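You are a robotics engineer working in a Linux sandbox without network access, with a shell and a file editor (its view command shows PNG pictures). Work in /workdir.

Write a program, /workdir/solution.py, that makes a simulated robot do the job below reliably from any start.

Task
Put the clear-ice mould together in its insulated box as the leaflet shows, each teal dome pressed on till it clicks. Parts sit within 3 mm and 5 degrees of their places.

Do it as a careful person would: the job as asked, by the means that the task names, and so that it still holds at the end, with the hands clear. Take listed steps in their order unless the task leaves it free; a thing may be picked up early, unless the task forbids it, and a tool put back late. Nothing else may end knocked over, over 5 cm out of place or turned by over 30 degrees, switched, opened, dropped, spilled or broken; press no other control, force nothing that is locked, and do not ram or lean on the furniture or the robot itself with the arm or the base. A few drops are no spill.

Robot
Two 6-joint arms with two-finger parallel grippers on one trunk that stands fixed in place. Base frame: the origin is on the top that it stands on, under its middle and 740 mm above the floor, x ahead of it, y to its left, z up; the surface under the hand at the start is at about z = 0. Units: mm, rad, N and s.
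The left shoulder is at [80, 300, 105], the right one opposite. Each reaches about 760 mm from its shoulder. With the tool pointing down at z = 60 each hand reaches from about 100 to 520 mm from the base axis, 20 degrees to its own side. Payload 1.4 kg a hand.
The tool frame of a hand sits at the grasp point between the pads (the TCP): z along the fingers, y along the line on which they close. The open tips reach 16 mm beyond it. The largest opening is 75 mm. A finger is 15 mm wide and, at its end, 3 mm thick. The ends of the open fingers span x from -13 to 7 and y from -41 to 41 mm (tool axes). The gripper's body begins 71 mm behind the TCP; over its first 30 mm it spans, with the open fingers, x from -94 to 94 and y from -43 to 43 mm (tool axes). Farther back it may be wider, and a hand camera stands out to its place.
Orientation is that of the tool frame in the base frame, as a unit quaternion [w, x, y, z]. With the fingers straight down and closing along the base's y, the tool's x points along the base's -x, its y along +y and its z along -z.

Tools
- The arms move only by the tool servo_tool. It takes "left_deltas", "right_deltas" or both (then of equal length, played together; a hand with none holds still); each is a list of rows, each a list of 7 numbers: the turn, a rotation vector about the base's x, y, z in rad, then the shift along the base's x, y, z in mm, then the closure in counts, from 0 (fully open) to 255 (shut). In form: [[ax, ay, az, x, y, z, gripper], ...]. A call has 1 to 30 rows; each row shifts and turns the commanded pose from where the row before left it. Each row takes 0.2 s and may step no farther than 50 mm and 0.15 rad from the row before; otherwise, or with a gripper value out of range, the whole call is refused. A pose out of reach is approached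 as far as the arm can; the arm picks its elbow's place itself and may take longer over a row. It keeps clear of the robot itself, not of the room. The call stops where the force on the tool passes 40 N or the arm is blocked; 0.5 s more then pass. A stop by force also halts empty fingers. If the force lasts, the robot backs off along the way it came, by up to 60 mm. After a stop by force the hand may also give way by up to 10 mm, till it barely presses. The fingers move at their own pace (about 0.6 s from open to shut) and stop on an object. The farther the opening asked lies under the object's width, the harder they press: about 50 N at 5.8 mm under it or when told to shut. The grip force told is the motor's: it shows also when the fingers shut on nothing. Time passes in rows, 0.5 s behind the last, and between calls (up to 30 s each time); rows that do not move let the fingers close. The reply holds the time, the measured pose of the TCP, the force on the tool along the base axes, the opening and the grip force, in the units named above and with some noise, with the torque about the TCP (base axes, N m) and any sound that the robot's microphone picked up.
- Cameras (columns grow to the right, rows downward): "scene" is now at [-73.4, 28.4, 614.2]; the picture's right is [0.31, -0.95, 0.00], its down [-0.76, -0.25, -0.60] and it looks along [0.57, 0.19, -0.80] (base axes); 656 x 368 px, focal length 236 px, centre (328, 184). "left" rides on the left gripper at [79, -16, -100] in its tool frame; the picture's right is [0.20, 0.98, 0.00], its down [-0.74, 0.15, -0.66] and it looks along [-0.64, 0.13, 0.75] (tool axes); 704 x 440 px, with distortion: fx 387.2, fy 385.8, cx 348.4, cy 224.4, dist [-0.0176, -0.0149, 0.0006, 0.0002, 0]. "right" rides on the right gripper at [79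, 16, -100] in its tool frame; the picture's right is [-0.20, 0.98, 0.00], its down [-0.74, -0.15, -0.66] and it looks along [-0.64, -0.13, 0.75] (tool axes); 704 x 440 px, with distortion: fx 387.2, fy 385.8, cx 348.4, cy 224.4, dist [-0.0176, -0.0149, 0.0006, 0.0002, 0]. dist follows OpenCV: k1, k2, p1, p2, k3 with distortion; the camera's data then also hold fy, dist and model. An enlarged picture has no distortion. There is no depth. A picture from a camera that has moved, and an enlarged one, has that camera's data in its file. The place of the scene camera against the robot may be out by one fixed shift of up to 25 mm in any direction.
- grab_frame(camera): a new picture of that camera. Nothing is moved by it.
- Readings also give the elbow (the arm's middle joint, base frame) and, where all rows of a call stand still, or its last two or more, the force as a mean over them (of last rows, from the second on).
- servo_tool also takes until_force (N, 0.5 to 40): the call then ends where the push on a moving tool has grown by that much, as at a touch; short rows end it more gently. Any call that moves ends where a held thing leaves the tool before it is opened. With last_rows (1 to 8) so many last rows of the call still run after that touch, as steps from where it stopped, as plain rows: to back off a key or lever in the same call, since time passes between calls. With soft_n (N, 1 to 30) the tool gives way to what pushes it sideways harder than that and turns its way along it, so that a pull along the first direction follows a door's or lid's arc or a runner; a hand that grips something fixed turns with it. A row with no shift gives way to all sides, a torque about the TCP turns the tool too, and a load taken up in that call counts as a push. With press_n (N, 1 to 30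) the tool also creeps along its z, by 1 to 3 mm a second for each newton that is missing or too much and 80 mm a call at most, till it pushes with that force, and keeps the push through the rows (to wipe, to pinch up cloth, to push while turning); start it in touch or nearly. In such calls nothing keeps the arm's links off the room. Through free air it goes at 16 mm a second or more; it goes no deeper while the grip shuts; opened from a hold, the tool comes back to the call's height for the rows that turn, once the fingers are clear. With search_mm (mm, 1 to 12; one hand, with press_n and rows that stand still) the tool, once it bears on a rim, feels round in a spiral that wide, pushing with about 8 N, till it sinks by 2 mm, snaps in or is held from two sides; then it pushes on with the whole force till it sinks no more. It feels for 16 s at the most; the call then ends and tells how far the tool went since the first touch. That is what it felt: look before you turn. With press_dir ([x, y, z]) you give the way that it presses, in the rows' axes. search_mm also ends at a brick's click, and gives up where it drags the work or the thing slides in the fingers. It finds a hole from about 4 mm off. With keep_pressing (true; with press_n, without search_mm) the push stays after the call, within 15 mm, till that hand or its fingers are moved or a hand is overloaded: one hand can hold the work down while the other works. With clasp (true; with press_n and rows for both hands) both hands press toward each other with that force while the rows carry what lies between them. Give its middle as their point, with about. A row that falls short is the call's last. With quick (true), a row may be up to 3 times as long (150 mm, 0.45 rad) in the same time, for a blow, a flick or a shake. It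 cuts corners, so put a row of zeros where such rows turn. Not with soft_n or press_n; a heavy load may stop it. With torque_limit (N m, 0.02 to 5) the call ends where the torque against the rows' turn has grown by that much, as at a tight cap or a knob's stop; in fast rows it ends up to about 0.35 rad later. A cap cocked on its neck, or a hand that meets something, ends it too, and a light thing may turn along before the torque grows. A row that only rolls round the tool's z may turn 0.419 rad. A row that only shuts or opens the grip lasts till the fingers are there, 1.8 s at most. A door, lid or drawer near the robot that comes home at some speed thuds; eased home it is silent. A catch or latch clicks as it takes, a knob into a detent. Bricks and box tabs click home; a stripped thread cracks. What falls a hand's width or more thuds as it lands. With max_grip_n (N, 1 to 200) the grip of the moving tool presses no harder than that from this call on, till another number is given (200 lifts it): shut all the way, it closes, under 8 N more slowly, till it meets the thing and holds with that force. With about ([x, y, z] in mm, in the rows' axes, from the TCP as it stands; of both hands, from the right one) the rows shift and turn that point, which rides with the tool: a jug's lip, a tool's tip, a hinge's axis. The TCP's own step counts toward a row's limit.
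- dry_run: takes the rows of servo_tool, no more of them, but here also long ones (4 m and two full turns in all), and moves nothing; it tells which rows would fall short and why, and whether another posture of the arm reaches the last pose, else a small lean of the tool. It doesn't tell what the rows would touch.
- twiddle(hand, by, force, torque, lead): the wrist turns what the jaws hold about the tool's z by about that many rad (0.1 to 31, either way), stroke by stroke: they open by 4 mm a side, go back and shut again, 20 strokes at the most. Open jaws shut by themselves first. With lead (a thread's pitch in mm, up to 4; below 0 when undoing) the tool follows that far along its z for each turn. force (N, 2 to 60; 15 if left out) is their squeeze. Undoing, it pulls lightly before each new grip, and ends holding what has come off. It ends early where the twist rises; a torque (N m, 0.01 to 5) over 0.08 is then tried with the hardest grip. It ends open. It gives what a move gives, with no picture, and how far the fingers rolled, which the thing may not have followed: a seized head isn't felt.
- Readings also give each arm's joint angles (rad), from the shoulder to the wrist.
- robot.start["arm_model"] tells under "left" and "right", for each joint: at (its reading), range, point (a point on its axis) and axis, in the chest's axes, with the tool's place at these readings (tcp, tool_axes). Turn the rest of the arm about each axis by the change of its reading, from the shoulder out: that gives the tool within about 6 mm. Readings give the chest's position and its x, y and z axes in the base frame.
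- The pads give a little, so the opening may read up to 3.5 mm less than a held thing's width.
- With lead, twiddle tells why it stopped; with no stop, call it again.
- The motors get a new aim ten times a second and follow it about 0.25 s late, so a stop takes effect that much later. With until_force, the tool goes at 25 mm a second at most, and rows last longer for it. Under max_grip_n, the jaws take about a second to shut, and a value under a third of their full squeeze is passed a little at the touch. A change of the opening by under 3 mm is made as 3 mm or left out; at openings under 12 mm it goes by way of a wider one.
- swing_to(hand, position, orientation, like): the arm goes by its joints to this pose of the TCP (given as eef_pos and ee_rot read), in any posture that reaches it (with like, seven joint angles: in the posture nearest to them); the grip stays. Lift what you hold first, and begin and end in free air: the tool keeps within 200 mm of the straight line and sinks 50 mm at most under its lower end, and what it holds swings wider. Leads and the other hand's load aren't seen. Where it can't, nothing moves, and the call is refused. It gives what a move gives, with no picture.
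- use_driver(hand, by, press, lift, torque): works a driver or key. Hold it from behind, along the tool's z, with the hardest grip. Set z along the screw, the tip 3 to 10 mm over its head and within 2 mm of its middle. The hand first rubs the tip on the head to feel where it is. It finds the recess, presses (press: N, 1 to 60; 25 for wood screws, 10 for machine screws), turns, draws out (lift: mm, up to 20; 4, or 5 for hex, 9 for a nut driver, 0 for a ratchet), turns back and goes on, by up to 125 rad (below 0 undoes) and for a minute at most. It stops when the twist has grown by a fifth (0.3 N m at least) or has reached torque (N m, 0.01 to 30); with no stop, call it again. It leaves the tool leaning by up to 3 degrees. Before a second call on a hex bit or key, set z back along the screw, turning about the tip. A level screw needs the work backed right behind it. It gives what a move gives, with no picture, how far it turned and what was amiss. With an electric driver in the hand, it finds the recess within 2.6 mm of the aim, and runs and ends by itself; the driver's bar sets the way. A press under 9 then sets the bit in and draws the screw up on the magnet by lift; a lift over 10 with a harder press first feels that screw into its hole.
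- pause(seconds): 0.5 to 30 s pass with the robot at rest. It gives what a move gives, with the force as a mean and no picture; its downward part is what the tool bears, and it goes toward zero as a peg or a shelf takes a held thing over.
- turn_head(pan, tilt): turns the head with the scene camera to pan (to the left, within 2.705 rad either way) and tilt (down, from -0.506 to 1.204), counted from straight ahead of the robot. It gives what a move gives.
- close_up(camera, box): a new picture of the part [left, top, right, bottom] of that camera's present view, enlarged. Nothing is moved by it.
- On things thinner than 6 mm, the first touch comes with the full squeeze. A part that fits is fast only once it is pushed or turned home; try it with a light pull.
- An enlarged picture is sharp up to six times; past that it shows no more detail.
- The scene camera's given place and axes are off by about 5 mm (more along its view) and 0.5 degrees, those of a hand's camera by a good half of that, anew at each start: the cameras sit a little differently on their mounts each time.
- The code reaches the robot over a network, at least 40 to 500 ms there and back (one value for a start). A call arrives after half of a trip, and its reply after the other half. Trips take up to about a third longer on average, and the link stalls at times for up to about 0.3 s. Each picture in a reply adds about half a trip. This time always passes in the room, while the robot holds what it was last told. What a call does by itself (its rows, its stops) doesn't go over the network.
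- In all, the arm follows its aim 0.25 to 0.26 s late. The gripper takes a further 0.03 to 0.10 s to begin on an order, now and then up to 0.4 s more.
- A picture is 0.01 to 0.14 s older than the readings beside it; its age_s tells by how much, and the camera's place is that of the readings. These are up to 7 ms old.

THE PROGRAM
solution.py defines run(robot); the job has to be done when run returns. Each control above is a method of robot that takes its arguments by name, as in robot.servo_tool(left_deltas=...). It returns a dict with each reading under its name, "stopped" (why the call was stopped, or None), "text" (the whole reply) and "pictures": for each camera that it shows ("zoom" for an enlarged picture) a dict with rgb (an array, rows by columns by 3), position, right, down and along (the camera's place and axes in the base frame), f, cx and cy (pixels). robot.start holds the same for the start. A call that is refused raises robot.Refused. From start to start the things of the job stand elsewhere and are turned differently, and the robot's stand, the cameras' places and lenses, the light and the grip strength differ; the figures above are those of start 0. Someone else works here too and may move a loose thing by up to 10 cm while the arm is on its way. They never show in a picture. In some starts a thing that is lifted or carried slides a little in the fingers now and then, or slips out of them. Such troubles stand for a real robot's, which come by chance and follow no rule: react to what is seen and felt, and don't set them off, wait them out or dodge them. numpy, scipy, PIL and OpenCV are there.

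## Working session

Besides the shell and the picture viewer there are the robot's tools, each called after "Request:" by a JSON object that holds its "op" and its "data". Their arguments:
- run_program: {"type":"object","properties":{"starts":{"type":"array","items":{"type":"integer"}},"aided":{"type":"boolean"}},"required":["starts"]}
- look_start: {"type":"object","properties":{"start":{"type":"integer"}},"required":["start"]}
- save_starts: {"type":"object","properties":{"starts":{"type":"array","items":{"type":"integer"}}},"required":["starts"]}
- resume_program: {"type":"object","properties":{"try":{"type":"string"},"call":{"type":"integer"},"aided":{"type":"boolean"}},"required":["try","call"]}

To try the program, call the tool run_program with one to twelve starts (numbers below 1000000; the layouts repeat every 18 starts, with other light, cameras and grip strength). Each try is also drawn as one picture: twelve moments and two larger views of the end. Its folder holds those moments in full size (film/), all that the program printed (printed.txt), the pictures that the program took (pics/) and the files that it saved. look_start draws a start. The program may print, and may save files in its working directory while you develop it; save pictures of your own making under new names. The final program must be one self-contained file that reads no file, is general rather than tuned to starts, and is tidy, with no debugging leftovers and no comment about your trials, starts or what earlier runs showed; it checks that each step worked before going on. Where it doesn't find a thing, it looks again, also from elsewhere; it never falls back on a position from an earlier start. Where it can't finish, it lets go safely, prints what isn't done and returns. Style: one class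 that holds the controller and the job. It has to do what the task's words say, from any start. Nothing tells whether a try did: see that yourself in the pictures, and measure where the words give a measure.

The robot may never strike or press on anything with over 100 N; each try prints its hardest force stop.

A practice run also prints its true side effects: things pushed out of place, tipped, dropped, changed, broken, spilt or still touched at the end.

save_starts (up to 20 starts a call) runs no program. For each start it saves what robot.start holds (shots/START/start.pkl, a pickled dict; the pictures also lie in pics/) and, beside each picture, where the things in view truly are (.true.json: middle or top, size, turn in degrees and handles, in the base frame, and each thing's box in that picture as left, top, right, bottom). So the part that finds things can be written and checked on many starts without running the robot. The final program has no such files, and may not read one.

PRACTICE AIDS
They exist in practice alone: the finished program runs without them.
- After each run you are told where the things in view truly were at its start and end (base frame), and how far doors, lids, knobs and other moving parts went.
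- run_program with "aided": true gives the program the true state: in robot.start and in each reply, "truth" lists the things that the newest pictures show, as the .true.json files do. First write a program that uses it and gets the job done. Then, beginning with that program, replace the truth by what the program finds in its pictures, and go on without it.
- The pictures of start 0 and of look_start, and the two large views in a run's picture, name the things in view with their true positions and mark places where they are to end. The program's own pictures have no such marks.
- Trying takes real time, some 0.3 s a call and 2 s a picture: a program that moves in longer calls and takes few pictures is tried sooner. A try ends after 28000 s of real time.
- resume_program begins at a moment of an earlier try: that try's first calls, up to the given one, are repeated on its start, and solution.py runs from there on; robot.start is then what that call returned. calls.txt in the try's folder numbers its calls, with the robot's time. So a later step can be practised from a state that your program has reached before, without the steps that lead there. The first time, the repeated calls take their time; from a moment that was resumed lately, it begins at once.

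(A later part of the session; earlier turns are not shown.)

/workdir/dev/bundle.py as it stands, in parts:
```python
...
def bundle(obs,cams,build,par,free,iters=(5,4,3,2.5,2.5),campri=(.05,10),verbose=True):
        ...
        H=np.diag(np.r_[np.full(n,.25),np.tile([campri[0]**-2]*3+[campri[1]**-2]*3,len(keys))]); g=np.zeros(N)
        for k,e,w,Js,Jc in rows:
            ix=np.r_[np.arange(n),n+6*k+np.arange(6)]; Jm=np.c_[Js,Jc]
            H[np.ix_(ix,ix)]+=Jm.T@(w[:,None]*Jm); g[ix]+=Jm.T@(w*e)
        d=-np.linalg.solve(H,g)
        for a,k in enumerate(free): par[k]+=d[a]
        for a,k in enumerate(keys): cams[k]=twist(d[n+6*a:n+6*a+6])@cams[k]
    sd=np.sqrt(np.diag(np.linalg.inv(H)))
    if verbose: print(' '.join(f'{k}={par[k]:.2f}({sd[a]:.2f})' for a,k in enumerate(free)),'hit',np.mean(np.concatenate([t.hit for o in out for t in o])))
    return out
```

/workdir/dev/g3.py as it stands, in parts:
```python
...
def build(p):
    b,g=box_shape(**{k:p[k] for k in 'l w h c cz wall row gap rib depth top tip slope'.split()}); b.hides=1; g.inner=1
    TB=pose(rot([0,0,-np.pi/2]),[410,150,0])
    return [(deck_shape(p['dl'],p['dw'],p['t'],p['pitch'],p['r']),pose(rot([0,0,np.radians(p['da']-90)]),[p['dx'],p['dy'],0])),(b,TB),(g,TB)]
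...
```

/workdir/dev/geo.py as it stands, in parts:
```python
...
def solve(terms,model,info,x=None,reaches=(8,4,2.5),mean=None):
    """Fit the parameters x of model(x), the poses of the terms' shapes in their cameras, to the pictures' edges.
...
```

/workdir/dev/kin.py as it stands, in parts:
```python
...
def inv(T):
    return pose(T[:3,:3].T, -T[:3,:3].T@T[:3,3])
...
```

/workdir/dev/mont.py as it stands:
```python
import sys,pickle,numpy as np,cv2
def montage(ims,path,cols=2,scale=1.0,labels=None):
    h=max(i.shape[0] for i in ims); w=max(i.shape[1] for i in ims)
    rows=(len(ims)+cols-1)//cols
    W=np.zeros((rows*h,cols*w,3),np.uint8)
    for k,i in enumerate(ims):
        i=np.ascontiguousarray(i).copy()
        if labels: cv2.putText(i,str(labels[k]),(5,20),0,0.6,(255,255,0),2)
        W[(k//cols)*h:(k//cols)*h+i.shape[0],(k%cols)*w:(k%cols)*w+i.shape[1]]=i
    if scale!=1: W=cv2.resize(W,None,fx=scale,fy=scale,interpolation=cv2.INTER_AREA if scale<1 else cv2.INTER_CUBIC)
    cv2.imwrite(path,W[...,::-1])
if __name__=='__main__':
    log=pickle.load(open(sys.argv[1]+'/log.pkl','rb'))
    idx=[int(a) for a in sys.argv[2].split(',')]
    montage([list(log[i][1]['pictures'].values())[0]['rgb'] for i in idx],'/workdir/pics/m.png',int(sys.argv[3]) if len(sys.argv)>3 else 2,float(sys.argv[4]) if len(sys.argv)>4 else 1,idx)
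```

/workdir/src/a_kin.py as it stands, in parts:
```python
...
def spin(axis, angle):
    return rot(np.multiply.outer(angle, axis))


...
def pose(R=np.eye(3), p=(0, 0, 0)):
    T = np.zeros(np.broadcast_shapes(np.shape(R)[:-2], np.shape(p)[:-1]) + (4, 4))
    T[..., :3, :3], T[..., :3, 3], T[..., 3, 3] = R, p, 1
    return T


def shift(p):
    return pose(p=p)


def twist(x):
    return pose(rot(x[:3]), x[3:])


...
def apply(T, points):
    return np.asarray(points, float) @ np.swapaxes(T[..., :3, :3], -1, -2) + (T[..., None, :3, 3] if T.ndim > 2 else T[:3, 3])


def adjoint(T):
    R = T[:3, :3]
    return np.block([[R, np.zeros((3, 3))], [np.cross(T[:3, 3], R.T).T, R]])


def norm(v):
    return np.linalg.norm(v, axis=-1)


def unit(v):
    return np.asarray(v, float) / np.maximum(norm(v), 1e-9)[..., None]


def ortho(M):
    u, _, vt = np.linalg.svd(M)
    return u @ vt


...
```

View /workdir/pics/m.png

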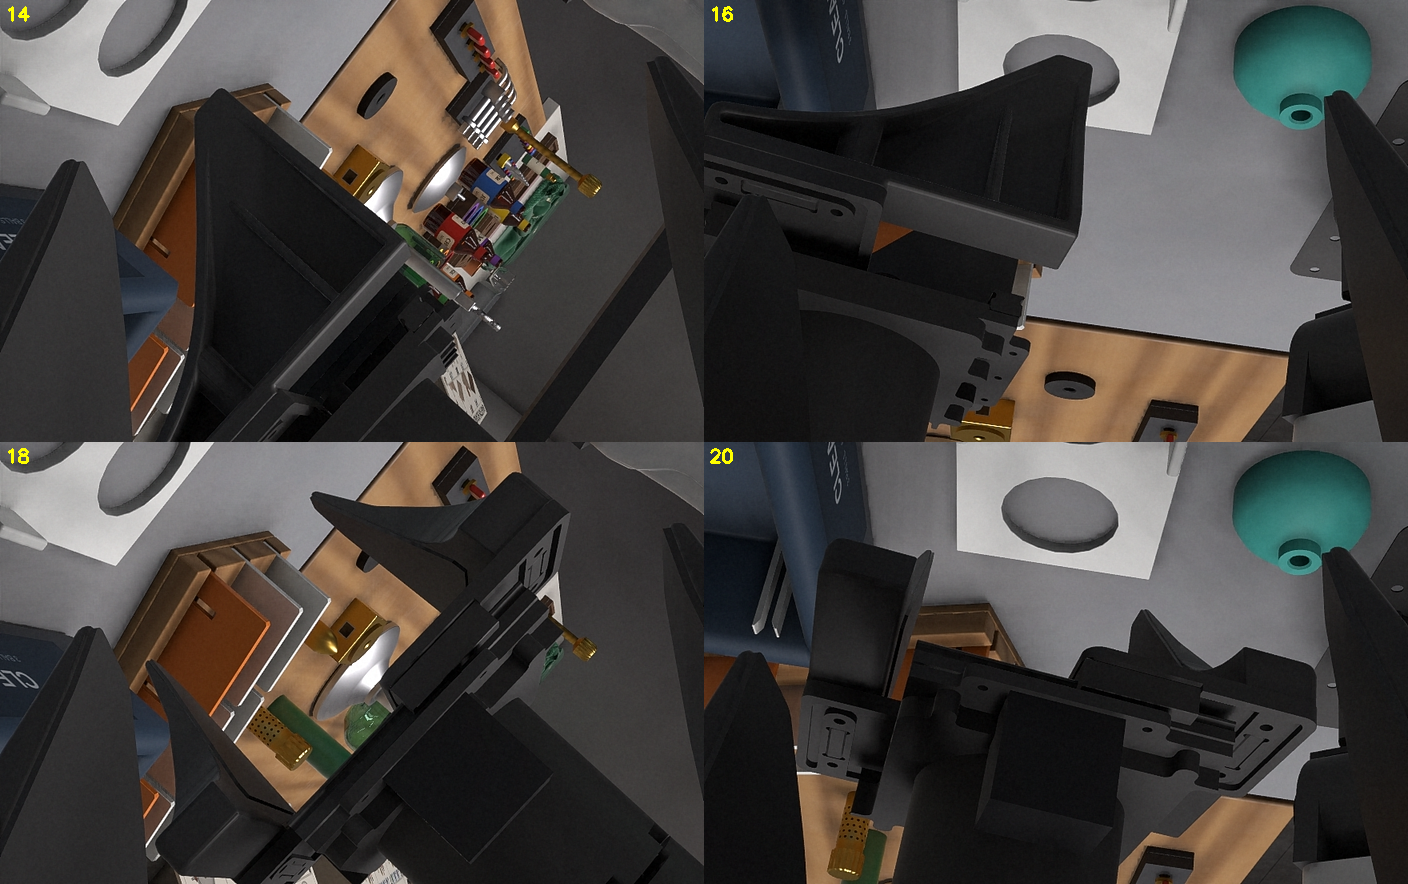

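```bash
cd /workdir/src; cat > b_shapes.py <<'E'


# ---------------------------------------------------------------- shapes
# An edge is a point, its tangent and the normals of the two faces that meet there. A solid is a set of half-spaces.
# The tone tells whether a shape is stronger (1) or weaker (-1) in its colour than what lies behind it, or either (0).

def line(a, b, n1, n2, step=3.):
    d = np.subtract(b, a, dtype=float)
    n = max(1, int(norm(d) / step + .537))
    edges = np.tile([a, unit(d), unit(n1), unit(n2)], (n, 1, 1))
    edges[:, 0] += np.outer((np.arange(n) + .5) / n, d)
    return edges


def circle(n):
    return spin(Z, (np.arange(n) + .3) * 2 * np.pi / n) @ X


def ring(centre, r, n1, n2):
    out = circle(int(24 + r // 10 * 16))
    return np.stack([centre + r * out, np.cross(Z, out), unit(n1[0] * out + n1[1] * Z), unit(n2[0] * out + n2[1] * Z)], 1)


def prism(profile, axes, low, high, step=3.):
    """The edges of a counter-clockwise profile in the first two axes, drawn out along the third."""
    basis = np.eye(3)[list(axes)]
    d = np.roll(profile, -1, 0) - profile
    normals, p, w = np.c_[d[:, 1], -d[:, 0]] @ basis[:2], profile @ basis[:2], basis[2]
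    edges = []
    for i in range(len(p)):
        edges += [line(p[i] + h * w, p[(i + 1) % len(p)] + h * w, normals[i], n, step) for h, n in ((low, -w), (high, w))]
        if d[i - 1, 0] * d[i, 1] > d[i - 1, 1] * d[i, 0]:
            edges.append(line(p[i] + low * w, p[i] + high * w, normals[i - 1], normals[i], step))
    return np.concatenate(edges)


def hull(points):
    planes = ConvexHull(points).equations
    return planes[np.unique(planes.round(4), axis=0, return_index=True)[1]]


def corners(xs, ys, zs):
    return np.array([(x, y, z) for x in xs for y in ys for z in zs], float)


def block(xs, ys, zs):
    return hull(corners(xs, ys, zs))


def drum(*profile):
    return hull(np.concatenate([(r - .15) * circle(20) + z * Z for r, z in profile]))


def shape(colour, tone, edges, solids, lathe=np.zeros((0, 4))):
    tones = np.concatenate([np.full(len(e), t) for e, t in zip(edges, np.broadcast_to(tone, len(edges)))])
    return Record(colour=colour, tones=tones, edges=np.concatenate(edges), solids=solids, lathe=lathe)


def turned_shape(colour, profile, solids):
    """A body of revolution, from its (radius, height) profile, which runs up the outside."""
    p = np.array(profile, float)
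    d = np.diff(p, axis=0)
    normals = unit(np.c_[d[:, 1], -d[:, 0]])
    rings = [ring(p[i, 1] * Z, p[i, 0], normals[i - 1], normals[i])
             for i in range(1, len(d)) if d[i - 1, 0] * d[i, 1] > d[i - 1, 1] * d[i, 0]]
    lathe = [(*(p[i] + t * d[i]), *normals[i]) for i in range(len(d)) if normals[i, 0] > .1
             for t in np.arange(.8, norm(d[i]), 1.5) / norm(d[i])]
    return shape(colour, 1, rings, solids, np.array(lathe))


def box_shape(length=135.54, width=67.57, height=77.1, bevel=4.4, wall=17.74, rib=3.27, depth=7.73, top=70.6):
    rim, solids, guides = [], [], []
    for u, v, a, b in ((X, Y, length, width), (-X, Y, length, width), (Y, X, width, length), (-Y, X, width, length)):
        for inset, z, n in ((0, height - bevel, u), (bevel, height, Z)):
            rim.append(line(u * (a - inset) - v * (b - inset) + z * Z, u * (a - inset) + v * (b - inset) + z * Z, n, u + Z, 4))
        section = ((a, 0, 0), (a, 0, height - bevel), (a - bevel, bevel, height), (a - wall + bevel, bevel, height),
                   (a - wall + .8, 0, height - bevel), (a - wall + .8, 0, 0))
        solids.append(hull([u * p + k * v * (b - q) + z * Z for k in (-1, 1) for p, q, z in section]))
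    for i, j, _ in corners((-1, 1), (-1, 1), (0,)):
        rim.append(line((i * length, j * width, 8), (i * length, j * width, height - bevel - 2), i * X, j * Y, 4))
    section = np.array([(2.5, 15), (2.5 + rib, 15), (2.5 + rib, top), (1.44 + rib, top), (2.5, top - 3.9)])
    for end, row, k in corners((-1, 1), (-31, 31), (-1, 1)):
        ends = sorted((end * (length - wall - depth), end * (length - wall)))
        profile = (section * (k, 1) + (row, 0))[::int(k)]
        edges = prism(profile, (1, 2, 0), *ends, 2)
        guides.append(edges[edges[:, 0, 2] > 23])
        solids.append(hull([(x, *p) for p in profile for x in ends]))
    return shape('light', [-1] * len(rim) + [1] * len(guides), rim + guides, solids)


def baffle_shape(colour, tone, length, pitch, slotted_top, gap=2.5, bevel=1.5, mouth=1.5, depth=28.):
    slot = [(gap + mouth, 56), (gap, 56 - mouth), (gap, 56 - depth)]
    slot += [(-x, z) for x, z in slot[::-1]]
    end = [(length - bevel, 0), (length, bevel), (length, 56 - bevel), (length - bevel, 56)]
    profile = np.array(end + [(c + x, z) for c in (pitch, -pitch) for x, z in slot] + [(-x, z) for x, z in end[::-1]])
    spans = ((-length, -pitch - gap), (gap - pitch, pitch - gap), (pitch + gap, length))
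    solids = [block((a + .2, b - .2), (-2, 2), (1, 55)) for a, b in spans]
    solids.append(block((-length, length), (-2, 2), (1, 56 - depth) if slotted_top else (depth, 55)))
    if not slotted_top:
        profile = (profile * (1, -1) + (0, 56))[::-1]
    return shape(colour, tone, [prism(profile, (0, 2, 1), -2, 2, 2.5)], solids)


def deck_shape(length=117., width=48.92, pitch=78.05, r=27.6, tab=15., inner=40., outer=45., top=26.):
    plate = prism(np.array([(-length, -width), (length, -width), (length, width), (-length, width)]), (0, 1, 2), 0, 6)
    holes = [ring(k * pitch * X + 6 * Z, r, (0, 1), (-1, 0)) for k in (-1, 0, 1)]
    sides = ((inner, outer), (-outer, -inner))
    tabs = [prism(np.array([(-tab, a), (tab, a), (tab, b), (-tab, b)]), (0, 1, 2), 6, top, 2) for a, b in sides]
    return shape('light', 0, [e[e[:, 0, 2] > 5.9] for e in (plate, *holes)] + [e[e[:, 0, 2] > 7] for e in tabs],
                 [block((-tab, tab), side, (6, top)) for side in sides])


def cup_shape(r0=12., r1=18., r2=23., r3=26., z0=18.8, z1=28., lip=25.7, inner=24.1, R=30., top=32.):
    bowl = [(r0, 0), (r1, 4), (r2, 10), (r3, z0)]
    return turned_shape('blue', [(0, 0), *bowl, (R, z0), (R, z1), (lip, z1), (lip, top), (inner, top), (inner - 1, 24)],
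                        [drum(*bowl), drum((R, z0), (R, z1)), drum((lip, z1), (lip, top))])


def dome_shape(r1=30., r2=29.5, r3=27.3, r4=23.8, r5=18., z1=29.5, neck=8.9, bore=5., R=30., top=36.):
    cap = [(R, 0), (r1, 6), (r2, 11), (r3, 16), (r4, 21), (r5, 26), (neck, z1)]
    return turned_shape('teal', [(0, 0), *cap, (neck, top), (bore, top), (bore - .3, top - 3)],
                        [drum(*cap), drum((neck, z1), (neck, top))])


def vent_shape(tip=2.5, stem=3., z0=10.9, under=9., inner=7.5, R=9., top=25.):
    return turned_shape('yellow', [(0, 0), (tip, 0), (stem, 2), (stem, z0), (under, z0), (R, z0 + 2), (R, top), (inner, top), (inner, 16)],
                        [drum((R, z0 + 2), (R, top))])


FINGER_INNER = np.array([[4.93, 0, 15.69], [-5.49, 0, 15.6], [-18.05, 0, 1.42], [-46.85, 0, -39.28]])
FINGER_OUTER = np.array([[5.72, 2.59, 16.03], [5.85, 7.45, -11.62], [6.17, 12.2, -23.67], [6., 24.77, -53.23]])


def finger(gap, k, points):
    return (points + gap / 2 * Y) * (1, k, 1)


def finger_shape(gap):
    edges = []
    for k in (-1, 1):
        inner, outer = finger(gap, k, FINGER_INNER), finger(gap, k, FINGER_OUTER)
        edges += [line(.88 * a + .12 * b, .12 * a + .88 * b, -k * Y, np.cross(Y, b - a), norm(b - a) / 13) for a, b in zip(inner, inner[1:])]
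        edges += [line(.85 * a + .15 * b, .15 * a + .85 * b, X, (-.6, k, 0), norm(b - a) / 14) for a, b in zip(outer, outer[1:])]
    return shape('light', -1, edges, [])


def gripper_solids(gap):
    """What hides things of the gripper, a little on the large side, in the tool's frame."""
    tip = np.r_[FINGER_INNER[:3], FINGER_OUTER[:2], [[5.8, 0, -11.6], [-6, 3, 16], [-25, 6, -8]]]
    root = np.r_[FINGER_INNER[2:], FINGER_OUTER[1:], [[6, 0, -11.6], [6, 0, -64], [8, 34, -64], [-50, 20, -42], [-80, 0, -64], [-80, 30, -64]]]
    grow = corners((-.8, .8), (-.5, .8), (-.8, .8))
    solids = [hull(finger(gap, k, (points[:, None] + grow).reshape(-1, 3))) for k in (-1, 1) for points in (tip, root)]
    return solids + [block((-90, 10), (-48, 48), (-105, -60))]


def moved(T, solids):
    back = inv(T)
    return [planes @ back for planes in solids]


def hidden(points, eye, solids):
    out = np.zeros(len(points), bool)
    for planes in solids:
        a, b = points @ planes[:, :3].T + planes[:, 3], planes[:, :3] @ eye + planes[:, 3]
        with np.errstate(all='ignore'):
            t = a / (a - b)
        enter, leave = np.where((a > 0) & (b <= 0), t, 0).max(1), np.where((a <= 0) & (b > 0), t, 1).min(1)
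        out |= (enter < leave) & ~((a > 0) & (b > 0)).any(1)
    return out


def outline(form, eye):
    """The silhouette of a shape, and the creases round its bright top faces, as seen from the eye."""
    P, D, N1, N2 = form.edges.transpose(1, 0, 2)
    view = unit(eye - P)
    f1, f2 = (N1 * view).sum(1), (N2 * view).sum(1)
    crease = (f1 > 0) & (f2 > 0)
    first = np.where(crease, N1[:, 2] > N2[:, 2], f1 > 0)[:, None]
    face, other = np.where(first, N1, N2), np.where(first, N2, N1)
    inward = np.cross(face, D)
    inward *= -np.sign((inward * other).sum(1))[:, None]
    top = face[:, 2] > .6
    seen = np.where(crease, (form.tones >= 0) & top & (face[:, 2] - other[:, 2] > .6) & ((face * view).sum(1) > .08),
                    np.maximum(f1, f2) > .03)
    tone = np.where(crease | top & (form.tones == 0), 1, form.tones)

    r, z, nr, nz = np.tile(form.lathe, (2, 1)).T
    cosine = (nr * r - nz * (eye[2] - z)) / (nr * norm(eye[:2]) + 1e-9)
    a = np.arctan2(eye[1], eye[0]) + np.repeat([1, -1], len(form.lathe)) * np.arccos(np.clip(cosine, -1, 1))
    Q, N = np.c_[r * np.cos(a), r * np.sin(a), z], np.c_[nr * np.cos(a), nr * np.sin(a), nz]
    seen = np.r_[seen, np.abs(cosine) < .98]
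    seen[seen] = ~hidden(np.r_[P + .3 * (N1 + N2), Q + .6 * N][seen], eye, form.solids)
    return Record(points=np.r_[P, Q], along=np.r_[D, unit(np.cross(N, eye - Q))], inward=np.r_[inward, -N], seen=seen,
                  crease=np.r_[crease, np.zeros(len(Q), bool)], tone=np.r_[tone, np.ones(len(Q))])
E
cat > c_vision.py <<'E'


# ---------------------------------------------------------------- pictures

COLOURS = {'light': (.33, .34, .33), 'teal': (-1, .6, .4), 'blue': (-1, 0, 1), 'yellow': (.5, .5, -1), 'orange': (1, -.6, -.4)}


def picture(camera, data):
    axes = ortho(np.array([data['right'], data['down'], data['along']], float).T)
    return Record(camera=camera, rgb=data['rgb'], size=np.array(data['rgb'].shape[1::-1]), told=pose(axes, data['position']),
                  f=np.array([data['f'], data.get('fy', data['f'])]), centre=np.array([data['cx'], data['cy']]) - .5,
                  dist=np.array(data.get('dist', np.zeros(5))), planes={})


def plane(pic, colour):
    if colour not in pic.planes:
        pic.planes[colour] = cv2.GaussianBlur(pic.rgb.astype(np.float32) @ np.float32(COLOURS[colour]), (0, 0), .7)
    return pic.planes[colour]


def project(pic, points):
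    x, y = np.moveaxis(points[..., :2] / np.maximum(points[..., 2:], 1), -1, 0)
    k1, k2, p1, p2, _ = pic.dist
    r2 = np.minimum(x * x + y * y, 2)
    gain = 1 + k1 * r2 + k2 * r2 * r2
    bent = np.stack([x * gain + 2 * p1 * x * y + p2 * (r2 + 2 * x * x), y * gain + p1 * (r2 + 2 * y * y) + 2 * p2 * x * y], -1)
    return bent * pic.f + pic.centre


def in_view(pic, points, border=3):
    uv = project(pic, points)
    return (points[..., 2] > 20) & (uv > border).all(-1) & (uv < pic.size - 1 - border).all(-1)


def sample(image, uv):
    uv = uv.astype(np.float32)
    return cv2.remap(image, uv[..., 0], uv[..., 1], cv2.INTER_LINEAR, borderMode=cv2.BORDER_REPLICATE)


def trace(pic, form, T, cover):
    """The visible outline of a shape whose pose in the camera is T, thinned out evenly in the picture."""
    o = outline(form, inv(T)[:3, 3])
    C = apply(T, o.points)
    uv = project(pic, C)
    step = project(pic, apply(T, o.points + .2 * o.along)) - uv
    normal = unit(np.c_[step[:, 1], -step[:, 0]])
    normal *= -np.sign((normal * (project(pic, apply(T, o.points + .2 * o.inward)) - uv)).sum(1))[:, None]
    seen = o.seen & in_view(pic, C) & (norm(step) * C[:, 2] > .03 * pic.f[0])
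    seen[seen] = ~hidden(C[seen], np.zeros(3), cover)
    i = np.flatnonzero(seen)
    i = i[np.sort(np.unique(np.c_[uv[i] // 3, np.round(normal[i] * 1.2)], axis=0, return_index=True)[1])]
    return Record(index=i, points=o.points[i], uv=uv[i], normal=normal[i], tone=o.tone[i],
                  colour=np.where(o.crease[i], 'light', form.colour), sigma=np.hypot(.45, .12 * pic.f[0] / C[i, 2]))


def find_edges(pic, t, reach):
    """Adds to a trace the three best edges across each of its points."""
    offsets = np.arange(-reach - 1, reach + 1.01, .5)
    slope = np.zeros((len(t.uv), len(offsets)), np.float32)
    for colour in set(t.colour):
        k = t.colour == colour
        normal = t.normal[k, None]
        for side, way, _ in corners((-1.2, 0, 1.2), (-1, 1), (0,)):
            at = t.uv[k, None] + side * normal[..., ::-1] * (-1, 1) + (offsets + .6 * way)[:, None] * normal
            slope[k] -= way / 3.6 * sample(plane(pic, colour), at)
    slope = np.where(t.tone[:, None] == 0, np.abs(slope), slope * t.tone[:, None])
    a, b, c = slope[:, :-2], slope[:, 1:-1], slope[:, 2:]
    peak = np.where((b >= a) & (b > c) & (b > 1.6), b, 0)
    peak[peak < .2 * peak.max(1, keepdims=True)] = 0
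    best = np.argsort(-peak, 1)[:, :3]
    t.strength, skew, curve = (np.take_along_axis(m, best, 1) for m in (peak, a - c, a - 2 * b + c))
    t.found = offsets[1:-1][best] + .25 * skew / np.minimum(curve, -1e-6) * (t.strength > 0)


def misfit(pic, t, T, soft):
    """How far each point lies from its edge (px), its weight, and the derivative by a twist of the shape."""
    C = apply(T, t.points)
    error = ((project(pic, C) - t.uv) * t.normal).sum(1)[:, None] - t.found
    scale = np.hypot(soft, 2 * t.sigma)
    best = (np.sqrt(t.strength) / (1 + (error / scale[:, None]) ** 2)).argmax(1)[:, None]
    error, strength = (np.take_along_axis(m, best, 1)[:, 0] for m in (error, t.strength))
    weight = np.minimum(strength / 5, 1) / (1 + (1.6 * error / scale) ** 2) ** 2 / (t.sigma ** 2 + soft ** 2 / 4)
    t.hit = (strength > 0) & (np.abs(error) < 2.2 * t.sigma)
    m = t.normal * pic.f / C[:, 2:]
    G = np.c_[m, -(m * C[:, :2]).sum(1) / C[:, 2]] @ T[:3, :3]
    return error, weight, np.c_[np.cross(t.points, G), G]


def point_motion(pic, T, points, root):
    """How the points move in the picture with each of the twists in root."""
    uv = project(pic, apply(T, points))
    return np.stack([project(pic, apply(T @ twist(.01 * x), points)) - uv for x in root.T], -1) / .01


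def coarse_guesses(pic, t, motion, count):
    """The best of many trial poses, laid out along the ways in which the outline is least certain."""
    across = (motion * t.normal[..., None]).sum(1)
    _, spread, ways = np.linalg.svd(motion.reshape(-1, 6) / np.sqrt(len(across)), full_matrices=False)
    cell = max(2., spread[0] / 7, (spread[:3].prod() / 60) ** (1 / 3))
    grids = [np.arange(-n, n + 1) * cell / s for s in spread[:4] for n in [int(3.3 * s / cell)]]
    trials = np.stack(np.meshgrid(*grids), -1).reshape(-1, 4)
    trials = trials[norm(trials) < 3.4] @ ways[:4]
    keep = np.arange(0, len(across), len(across) // 140 + 1)
    score = np.zeros(len(trials))
    for colour in set(t.colour[keep]):
        k = keep[t.colour[keep] == colour]
        image = cv2.GaussianBlur(plane(pic, colour), (0, 0), .45 * cell)
        slopes = np.dstack([cv2.Sobel(image, -1, 1, 0), cv2.Sobel(image, -1, 0, 1)]) * cell / 16
        at = t.uv[k, None] + np.einsum('pij,tj->pti', motion[k], trials)
        g = np.concatenate([sample(slopes, at[:, i:i + 20000]) for i in range(0, len(trials), 20000)], 1)
        size = norm(g)
        agree = -(g * t.normal[k, None]).sum(-1) / (size + 1e-6)
        agree = np.where(t.tone[k, None] == 0, np.abs(agree), np.maximum(agree * t.tone[k, None], 0))
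        score += (agree ** 6 * size / (size + 4) * ((at > 0) & (at < pic.size)).all(-1)).sum(0)
    score *= 1 - .012 * norm(trials) ** 2
    guesses = []
    for _ in range(count):
        guesses.append(trials[score.argmax()])
        score[norm((trials - guesses[-1]) @ ways.T * spread) < 2.5 * cell] = 0
    return guesses, cell


def fit_outline(pic, form, T, covariance, cover):
    """Fits the pose T of a shape in the camera to the picture. The prior is the covariance of a twist of the shape.

    Returns the twist and its covariance in units of the prior's root, with the share of the outline that was found.
    """
    root = np.linalg.cholesky(covariance)
    t = trace(pic, form, T, cover)
    if len(t.uv) < 12:
        return None
    motion = point_motion(pic, T, t.points, root)
    doubt = np.sqrt((motion ** 2).sum() / len(t.uv))
    gain = max(1, np.sqrt(pic.f[0] / 400))
    guesses, first = [np.zeros(6)], 3 * doubt + 3
    if doubt > 2.5:
        guesses, cell = coarse_guesses(pic, t, motion, 3)
        first = 2.5 * cell + 2
    fits = []
    for u in guesses:
        for reach in [r for r in (first, first / 2) if r > 5 * gain] + [4 * gain, 2.5 * gain]:
            t = trace(pic, form, T @ twist(root @ u), cover)
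            if len(t.uv) < 12:
                break
            find_edges(pic, t, reach)
            for soft in reach * np.array([.6, .45, .3, .2, .1]) * (reach > 3 * gain):
                error, weight, J = misfit(pic, t, T @ twist(root @ u), soft)
                J, weight = J @ root, weight * min(.3, 50 / len(weight))
                information = np.eye(6) + J.T @ (weight[:, None] * J)
                u = u - np.linalg.solve(information, u + J.T @ (weight * error))
        else:
            fits.append(Record(u=u, covariance=inv(information), root=root, share=t.hit.mean(), hits=t.hit.sum(), trace=t))
    return max(fits, key=lambda fit: fit.hits * fit.share * (1 - .015 * fit.u @ fit.u), default=None)
E
cd ../dev; cat > lib.py <<'E'
import sys,pickle,time,inspect,json,glob,os
for _f in sorted(glob.glob('/workdir/src/[a-z]_*.py')): exec(compile(open(_f).read(),_f,'exec'),globals())
from mont import montage
np.set_printoptions(precision=2,suppress=True,linewidth=180)
def draw(pic,traces,scale=1):
    im=cv2.resize(pic.rgb,None,fx=scale,fy=scale,interpolation=cv2.INTER_CUBIC)
    for t in traces:
        for p,h in zip(t.uv,getattr(t,'hit',np.zeros(len(t.uv),bool))):
            cv2.circle(im,tuple(np.round((p+.5)*scale-.5).astype(int).tolist()),1,(0,255,0) if h else (255,0,0),-1 if scale>1 else 1)
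    return im
def defaults(fn): return {k:float(v.default) for k,v in inspect.signature(fn).parameters.items() if v.default is not inspect._empty}
def bundle(obs,poses,build,par,free,iters=(5,4,3,2.5,2.5),pri=(.03,10)):
    """obs: (pic,key,cover) ; poses[key]: world in camera; build(par)->[(shape,T)]"""
    keys=sorted(poses); n=len(free)
    for reach in iters:
        base=build(par); pert=[build({**par,k:par[k]+1e-3}) for k in free]
        H=np.diag(np.r_[np.full(n,.25),np.tile([pri[0]**-2]*3+[pri[1]**-2]*3,len(keys))]); g=np.zeros(len(H)); out=[]
        for pic,key,cover in obs:
            W=poses[key]; trs=[]
            for j,(sh,T) in enumerate(base):
                t=trace(pic,sh,W@T,list(cover)+[e for jj,(s2,T2) in enumerate(base) if jj!=j for e in moved(W@T2,s2.solids)])
                if not len(t.uv): continue
                gain=max(1,np.sqrt(pic.f[0]/400)); find_edges(pic,t,reach*gain); trs.append(t)
                e,w,Jc=misfit(pic,t,W@T,.25*reach*gain*(reach>3)); Jc=Jc@adjoint(inv(W@T)); Js=np.zeros((len(e),n))
                for a,b in enumerate(pert):
                    s2,T2=b[j]; P2=outline(s2,inv(W@T)[:3,3]).points
                    if len(P2)==len(sh.edges)+2*len(sh.lathe): Js[:,a]=((project(pic,apply(W@T2,P2[t.index]))-t.uv)*t.normal).sum(1)/1e-3
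                ix=np.r_[np.arange(n),n+6*keys.index(key)+np.arange(6)]; Jm=np.c_[Js,Jc]
                H[np.ix_(ix,ix)]+=Jm.T@(w[:,None]*Jm); g[ix]+=Jm.T@(w*e)
            out.append(trs)
        d=-np.linalg.solve(H,g)
        for a,k in enumerate(free): par[k]+=d[a]
        for a,k in enumerate(keys): poses[k]=twist(d[n+6*a:n+6*a+6])@poses[k]
    sd=np.sqrt(np.diag(np.linalg.inv(H)))
    print(' '.join(f'{k}={par[k]:.2f}({sd[a]:.2f})' for a,k in enumerate(free)),'hit',np.array([np.concatenate([t.hit for t in o]).mean() for o in out if o]))
    return out
E
cat > g6.py <<'E'
from lib import *
L=pickle.load(open('../runs/003_start9/log.pkl','rb')); L7=pickle.load(open('../runs/007_start9/log.pkl','rb'))
ims=[]
for fn,items,free in((vent_shape,[(L[i],[238,-148,0]) for i in(9,11)],'tip stem z0 under inner'),(cup_shape,[(x,[288,-33,0]) for x in(L[13],L[15],L[17],L7[2])],'r0 r1 r2 r3 z0 z1 lip inner'),(dome_shape,[(L[19],[250,-238,0]),(L[21],[250,-238,0]),(L7[16],[145,195,0]),(L7[20],[145,195,0])],'r1 r2 r3 r4 r5 z1 neck bore')):
    par=defaults(fn); poses={}; obs=[]
    for i,((t,r),P) in enumerate(items):
        p=picture('right',r['pictures']['zoom']); T=inv(p.told)@shift(P); t0=time.time()
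        f=fit_outline(p,fn(**par),T,np.diag(np.array([.03,.03,.001,12,12,12])**2),[])
        print(f.share,f.hits,f.root@f.u,time.time()-t0); poses[i]=T@twist(f.root@f.u); obs.append((p,i,[]))
    out=bundle(obs,poses,lambda p:[(fn(**p),pose())],par,free.split(),iters=(8,8,6,5,4,4,3,3,2.5),pri=(.02,5))
    for o,(p,i,_) in zip(out,obs):
        c=np.clip(o[0].uv.mean(0).astype(int),[200,200],[504,240]); ims.append(draw(p,o)[c[1]-200:c[1]+200,c[0]-200:c[0]+200])
montage(ims,'../pics/m.png',4,1)
E
rm -f ../pics/m.png; python3 g6.py
```

```text
1.0 48 [ 0.   -0.    0.   -2.17 -4.96  0.77] 0.08501076698303223
0.925531914893617 87 [-0.01  0.   -0.    2.59 -4.69 -0.62] 0.08506202697753906
tip=2.84(0.11) stem=3.13(0.13) z0=10.89(0.15) under=9.00(0.08) inner=7.54(0.03) hit [1.   0.93]
0.7771739130434783 143 [-0.02  0.01  0.   -1.92 -4.25 -1.36] 0.18694424629211426
0.865546218487395 206 [ 0.   -0.02  0.    9.82  0.87  2.22] 0.18931126594543457
0.8259109311740891 204 [ 0.01 -0.01 -0.   10.54  2.07  5.17] 0.1703805923461914
0.8036529680365296 176 [ 0.01 -0.01  0.    8.75  1.94  4.01] 0.19428586959838867
r0=13.64(0.23) r1=18.51(0.77) r2=23.46(0.12) r3=26.93(0.75) z0=18.80(0.04) z1=27.95(0.03) lip=25.66(0.02) inner=24.09(0.02) hit [0.77 0.87 0.82 0.8 ]
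0.8932038834951457 92 [-0.02  0.02  0.   -5.23 -4.81  2.01] 0.14422941207885742
0.8368794326241135 118 [-0.   -0.02  0.    2.96 -4.88  0.62] 0.13772249221801758
0.8832116788321168 121 [0.03 0.   0.   9.78 7.4  5.44] 0.0993196964263916
0.9166666666666666 121 [ 0.03  0.    0.   10.72  7.44  5.58] 0.09984230995178223
r1=29.81(0.07) r2=29.92(0.05) r3=27.66(0.09) r4=23.94(0.12) r5=18.34(0.21) z1=29.50(2.00) neck=8.99(0.04) bore=5.15(0.03) hit [0.89 0.88 0.86 0.92]
```

View /workdir/pics/m.png

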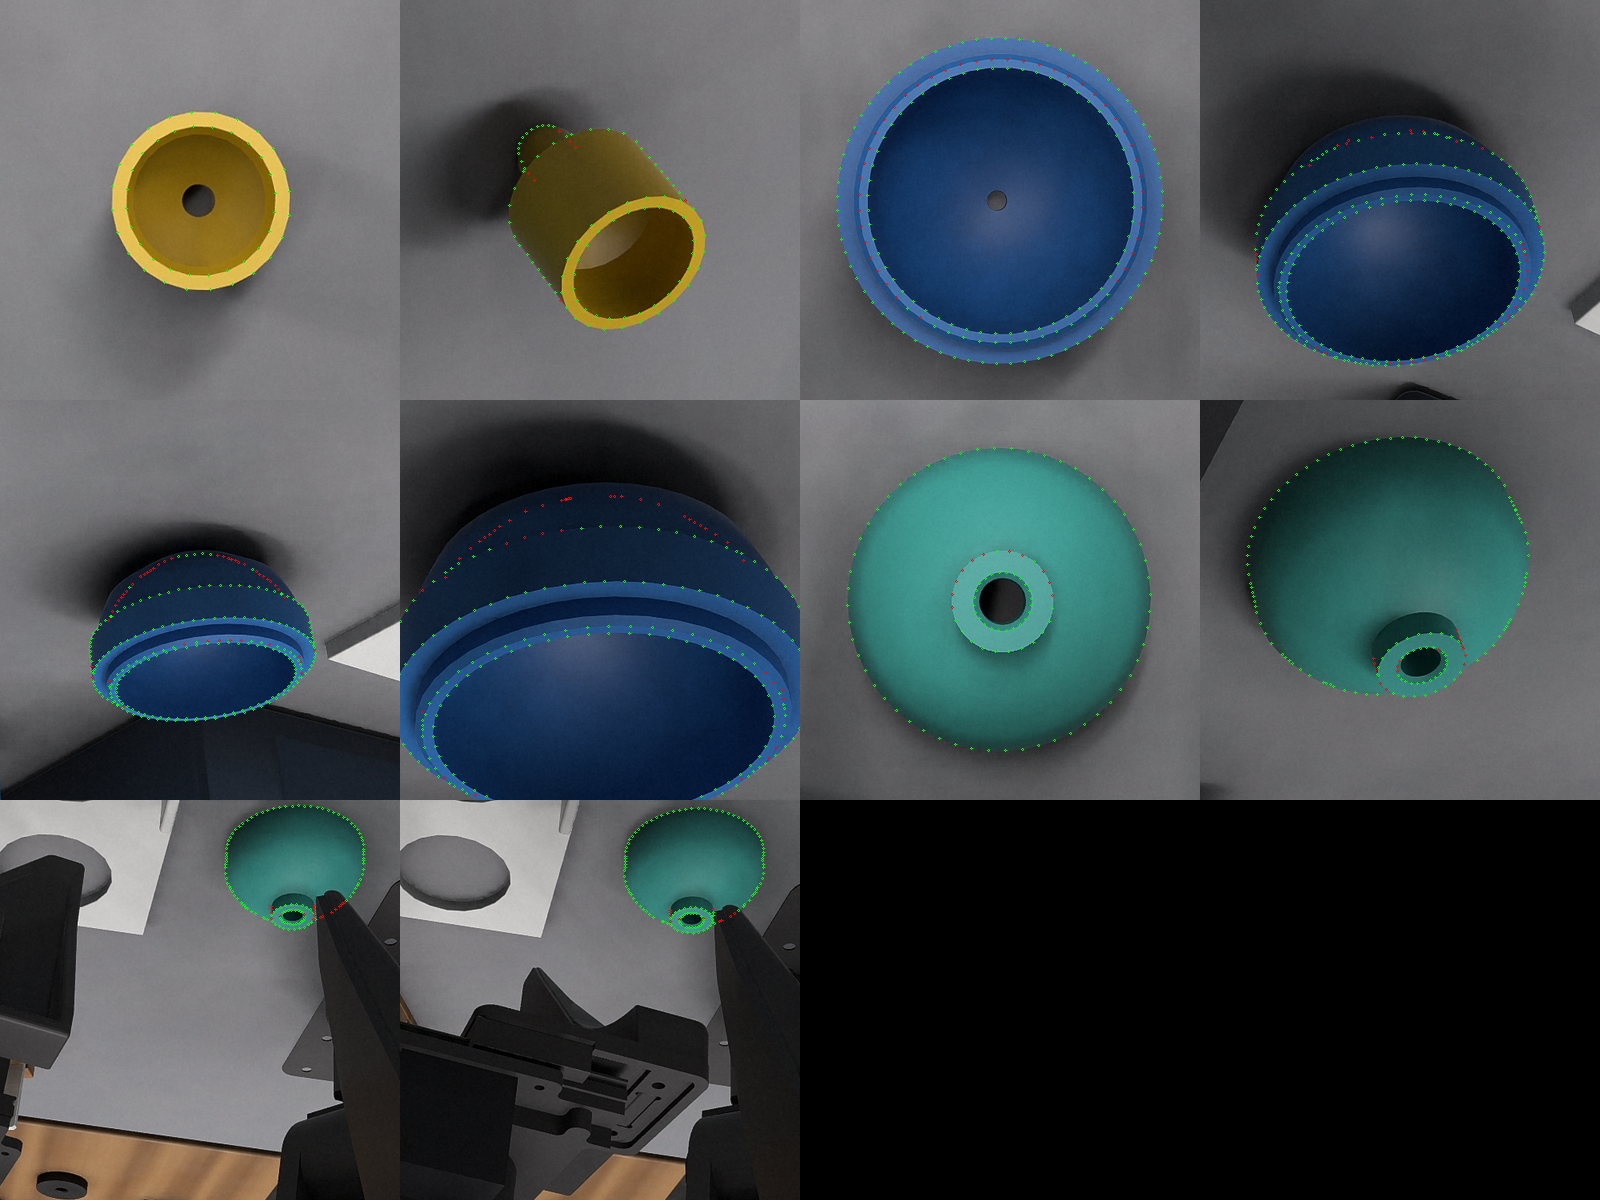

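```bash
cd /workdir/dev; cat > g7.py <<'E'
from lib import *
L3=pickle.load(open('../runs/003_start9/log.pkl','rb')); L7=pickle.load(open('../runs/007_start9/log.pkl','rb')); L=pickle.load(open('../runs/006_start9/log.pkl','rb'))
ims=[]
def nominal(h):
    k=1 if h=='left' else -1
    return pose(ortho(np.array([[.2026*k,-.7384,-.6432],[.9793,.153*k,.1328*k],[0,-.6568,.7541]])),[78.7,-16.3*k,-100])
cov=lambda *s:np.diag(np.array(s,float)**2)
if 1:
    fn=cup_shape; par=defaults(fn); par.update(r0=15,r1=21,r2=25.5,r3=27); poses={}; obs=[]
    for i,(t,r) in enumerate((L3[13],L3[15],L3[17],L7[2])):
        p=picture('right',r['pictures']['zoom']); T=inv(p.told)@shift([288,-33,0])
        f=fit_outline(p,fn(**par),T,cov(.03,.03,.001,12,12,12),[]); poses[i]=T@twist(f.root@f.u); obs.append((p,i,[]))
    out=bundle(obs,poses,lambda p:[(fn(**p),pose())],par,'r0 r1 r2 r3 z0'.split(),iters=(8,8,6,5,4,4,3,3,2.5),pri=(.02,5))
    ims.append(draw(obs[2][0],out[2]))
cover=moved(inv(nominal('left')),gripper_solids(75))
def build(p):
    lo=baffle_shape('light',0,117,p['pl'],True,p['gap'],p['bevel'],p['mouth'],p['depth']); sh=baffle_shape('orange',1,49,p['ps'],False,p['gap'],p['bevel'],p['mouth'],p['depth'])
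    return [(lo,shift([p['x0'],-p['row0'],6])),(lo,shift([0,0,6])),(sh,shift([p['x1'],p['row1'],6])),(sh,shift([-p['x2'],p['row1'],6]))]
par=dict(pl=39,ps=31,gap=2.5,bevel=1.5,mouth=1.5,depth=28,x0=0,row0=36,row1=36,x1=66,x2=66)
H=pose(spin(Z,np.radians(-160)),[374,408,0]); poses={}; obs=[]
parts=build(par); allsh=Record(colour='light',tones=np.concatenate([s.tones*0 for s,T in parts]),edges=np.concatenate([s.edges+np.r_[[T[:3,3]],np.zeros((3,3))] for s,T in parts]),solids=[e for s,T in parts for e in moved(T,s.solids)],lathe=np.zeros((0,4)))
for i,(r,zr) in enumerate(((L[11],L[12]),(L[13],L[14]),(L3[6],None),(L3[7],None))):
    p=picture('left',r[1]['pictures']['left']); T=inv(p.told)@H; t0=time.time()
    f=fit_outline(p,allsh,T,cov(.03,.03,.03,8,8,8),cover); print(f.share,f.hits,f.root@f.u,time.time()-t0)
    poses[i]=T@twist(f.root@f.u); obs.append((p,i,cover))
    if zr: obs.append((picture('left',zr[1]['pictures']['zoom']),i,cover))
out=bundle(obs,poses,build,par,list(par),iters=(5,4,4,3,3,2.5,2.5))
ims+=[draw(obs[i][0],out[i]) for i in(1,3,4)]
H=pose(spin(Z,np.radians(-90)),[250,150,0]); poses={}; obs=[]; par=defaults(deck_shape)
for i in(1,3,5,7,9,15,17,19,21,23,52,53,54,55,56,57,58):
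    h=list(L[i][1]['pictures'])[0]; p=picture(h,L[i][1]['pictures'][h]); T=inv(p.told)@H; cv=moved(inv(nominal(h)),gripper_solids(75))+moved(T@shift([0,160,0]),box_shape().solids[:4])
    f=fit_outline(p,deck_shape(),T,cov(.03,.03,.03,8,8,8),cv)
    if f and f.share>.6 and f.hits>80: poses[i]=T@twist(f.root@f.u); obs.append((p,i,cv))
    print(i,f and (round(f.share,2),f.hits),end='; ')
out=bundle(obs,poses,lambda p:[(deck_shape(**p),pose())],par,'width pitch r tab inner outer top'.split(),iters=(8,8,6,5,4,4,3,3,2.5,2.5))
ims+=[draw(obs[i][0],out[i]) for i in(0,-2)]
montage(ims,'../pics/m.png',2,1)
E
rm -f ../pics/m.png; python3 g7.py
```

```text
r0=15.60(0.16) r1=21.45(0.07) r2=25.98(0.05) r3=29.86(0.08) z0=18.81(0.04) hit [0.78 0.89 0.91 0.89]
0.8940809968847352 574 [ 0.    0.04 -0.01 -9.75  0.71  3.14] 1.0418217182159424
0.953125 549 [ -0.04   0.03  -0.01  -4.09 -12.1   -0.06] 1.8605470657348633
0.9494097807757167 563 [ -0.04   0.02   0.    -3.41 -10.94   0.61] 1.4730870723724365
0.7458064516129033 578 [ 0.02  0.04 -0.02 -7.92 -1.36  3.38] 1.3660106658935547
pl=39.16(0.03) ps=30.99(0.04) gap=2.55(0.02) bevel=1.35(0.11) mouth=1.48(0.06) depth=28.86(0.12) x0=-0.12(0.04) row0=36.24(0.03) row1=36.19(0.03) x1=66.02(0.04) x2=66.05(0.04) hit [0.86 0.87 0.87 0.9  0.85 0.75]
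1 (np.float64(0.94), np.int64(253)); 3 (np.float64(0.85), np.int64(198)); 5 (np.float64(0.82), np.int64(217)); 7 (np.float64(0.84), np.int64(272)); 9 (np.float64(1.0), np.int64(34)); 15 (np.float64(0.91), np.int64(384)); 17 (np.float64(0.88), np.int64(298)); 19 (np.float64(0.91), np.int64(330)); 21 (np.float64(0.89), np.int64(345)); 23 (np.float64(0.91), np.int64(375)); 52 (np.float64(0.88), np.int64(334)); 53 (np.float64(0.86), np.int64(300)); 54 (np.float64(0.91), np.int64(340)); 55 (np.float64(0.88), np.int64(326)); 56 (np.float64(0.87), np.int64(335)); 57 (np.float64(0.87), np.int64(305)); 58 (np.float64(0.88), np.int64(319)); width=48.85(0.02) pitch=78.08(0.02) r=27.59(0.01) tab=15.53(0.03) inner=41.42(0.02) outer=45.57(0.02) top=26.00(2.00) hit [1.   0.98 0.99 0.99 1.   1.   1.   0.99 0.99 0.99 0.98 0.98 0.96 0.97 0.95 0.98]
```

View /workdir/pics/m.png

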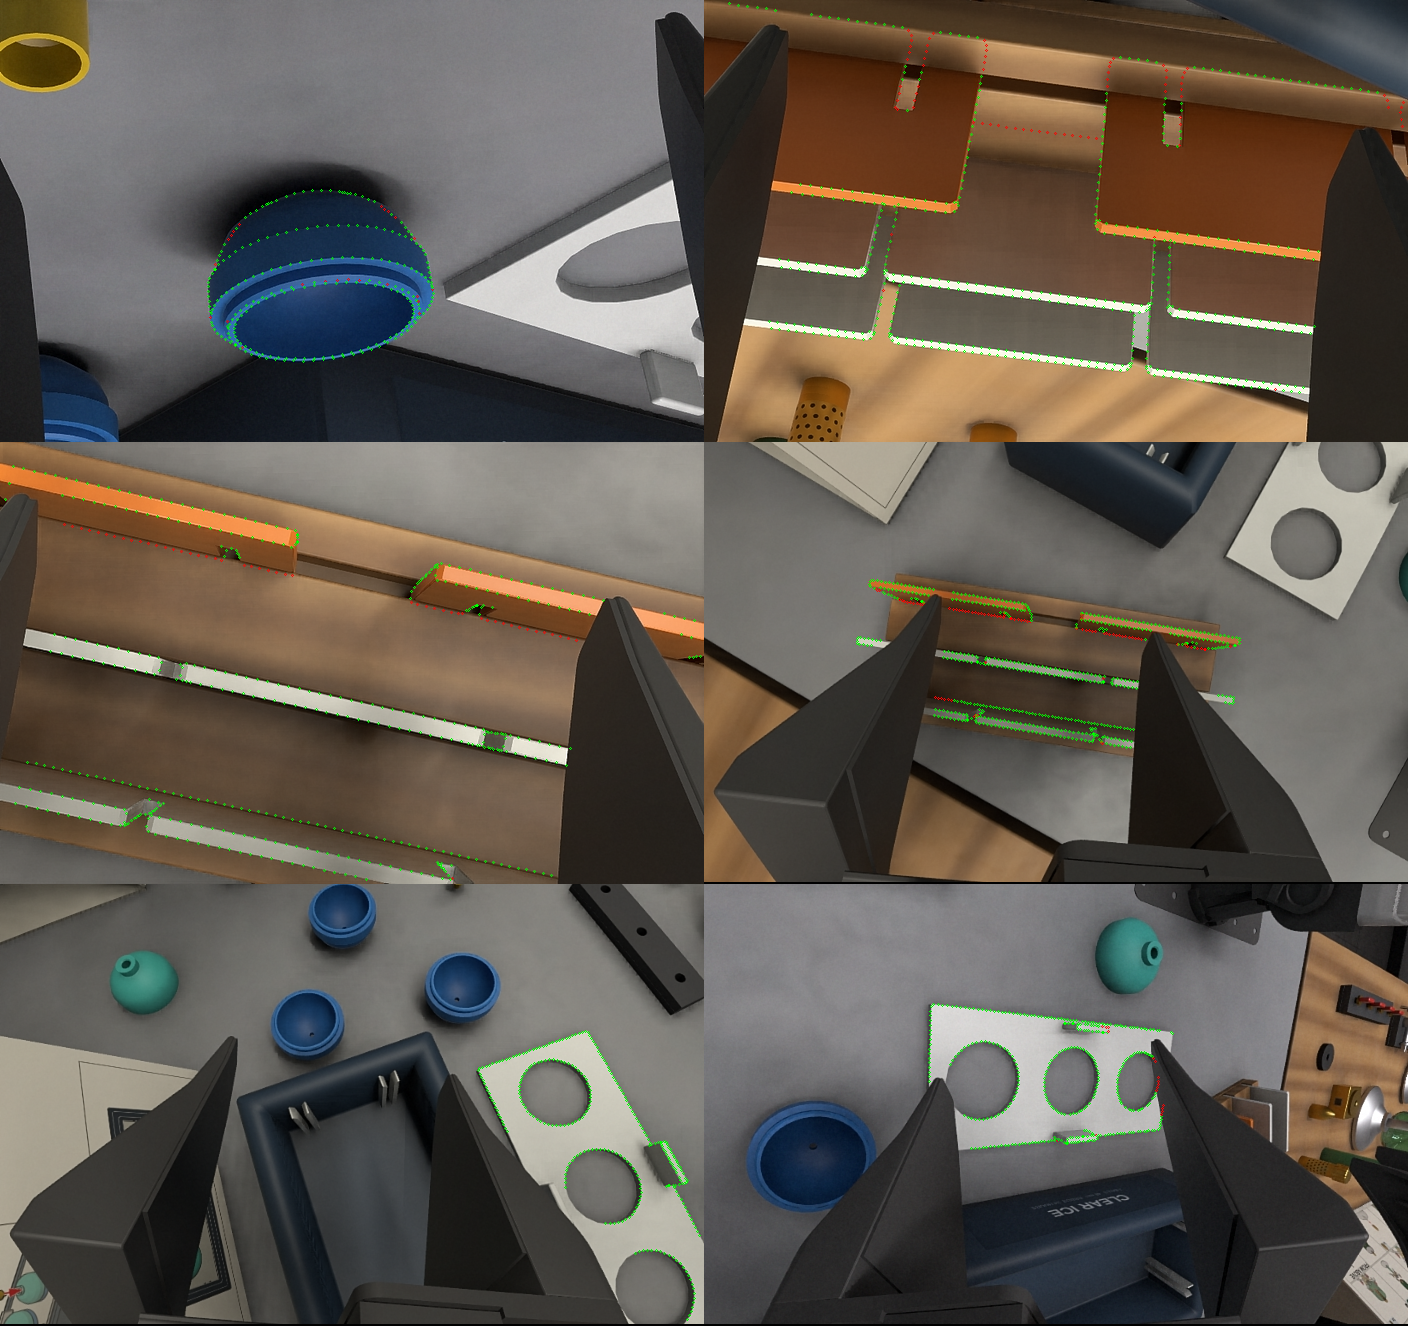

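```bash
cd /workdir/src; python3 - <<'E'
s=open('b_shapes.py').read()
s=s.replace("gap=2.5, bevel=1.5, mouth=1.5, depth=28.)","gap=2.55, bevel=1.4, mouth=1.5, depth=28.8)")
s=s.replace("width=48.92, pitch=78.05, r=27.6, tab=15., inner=40., outer=45., top=26.)","width=48.85, pitch=78.08, r=27.6, tab=15.5, inner=41.42, outer=45.57, top=26.)")
a=s.index('def cup_shape'); b=s.index('FINGER_INNER =')
s=s[:a]+'''def cup_shape():
    bowl = [(15.6, 0), (21.45, 4), (26, 10), (30, 18.8), (30, 28)]
    return turned_shape('blue', [(0, 0), *bowl, (25.66, 28), (25.66, 32), (24.1, 32), (23, 24)], [drum(*bowl), drum((25.66, 28), (25.66, 32))])


def dome_shape():
    cap = [(29.9, 0), (29.9, 11), (27.7, 16), (23.9, 21), (18.3, 26), (9, 29.5)]
    return turned_shape('teal', [(0, 0), *cap, (9, 36), (5.15, 36), (4.8, 33)], [drum(*cap), drum((9, 29.5), (9, 36))])


def vent_shape():
    stem = [(2.8, 0), (3.1, 2), (3.1, 10.9)]
    return turned_shape('yellow', [(0, 0), *stem, (9, 10.9), (9, 25), (7.54, 25), (7.54, 16)], [drum((9, 10.9), (9, 25))])


'''+s[b:]
open('b_shapes.py','w').write(s)
E
cd ../dev
cat > c1.py <<'E'
from lib import *
acc={}
for k in range(18):
    s=pickle.load(open(f'../shots/{k}/start.pkl','rb')); p=picture('scene',s['pictures']['scene']); im=p.rgb.astype(np.float32)+8
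    g=sample(im,project(p,apply(inv(p.told),corners(np.arange(100,500,20),np.arange(-200,300,20),(0,))))[None])[0]; grey=np.median(g,0)
    lg=np.log(im/grey); ch=np.dstack([lg[...,0]-lg[...,1],lg[...,2]-lg[...,1],lg.mean(2)])
    if k<18: print(k,grey.round(),end=' ')
    for t in json.load(open(f'../shots/{k}/pics/000_scene.true.json'))['things']:
        l,tp,r,b=t['box']; v=ch[tp:b+1,l:r+1].reshape(-1,3)
        key={'lower ball mould':v[:,1]-v[:,0],'upper ball mould':-v[:,0],'overflow vent':-v[:,1],'short baffle':v[:,0],'mould deck':v[:,2]}.get(t['name'])
        if key is not None and len(v): acc.setdefault(t['name'],[]).append(np.median(v[key>=np.percentile(key,75)],0))
        if t['name']=='button plate':
            acc.setdefault('box',[]).append(np.median(sample(ch,project(p,apply(inv(p.told),corners([t['centre'][0]+20],t['centre'][1]+415+np.arange(-100,100,10),(40,60,77))))[None])[0],0))
print()
for n,v in acc.items(): print(n,np.percentile(v,[5,25,50,75,95],axis=0).T.round(2).tolist())
E
python3 c1.py
```

```text
0 [121. 120. 125.] 1 [123. 122. 129.] 2 [120. 124. 134.] 3 [144. 148. 154.] Traceback (most recent call last):
  File "/workdir/dev/c1.py", line 9, in <module>
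    l,tp,r,b=t['box']; v=ch[tp:b+1,l:r+1].reshape(-1,3)
             ~^^^^^^^
KeyError: 'box'
```

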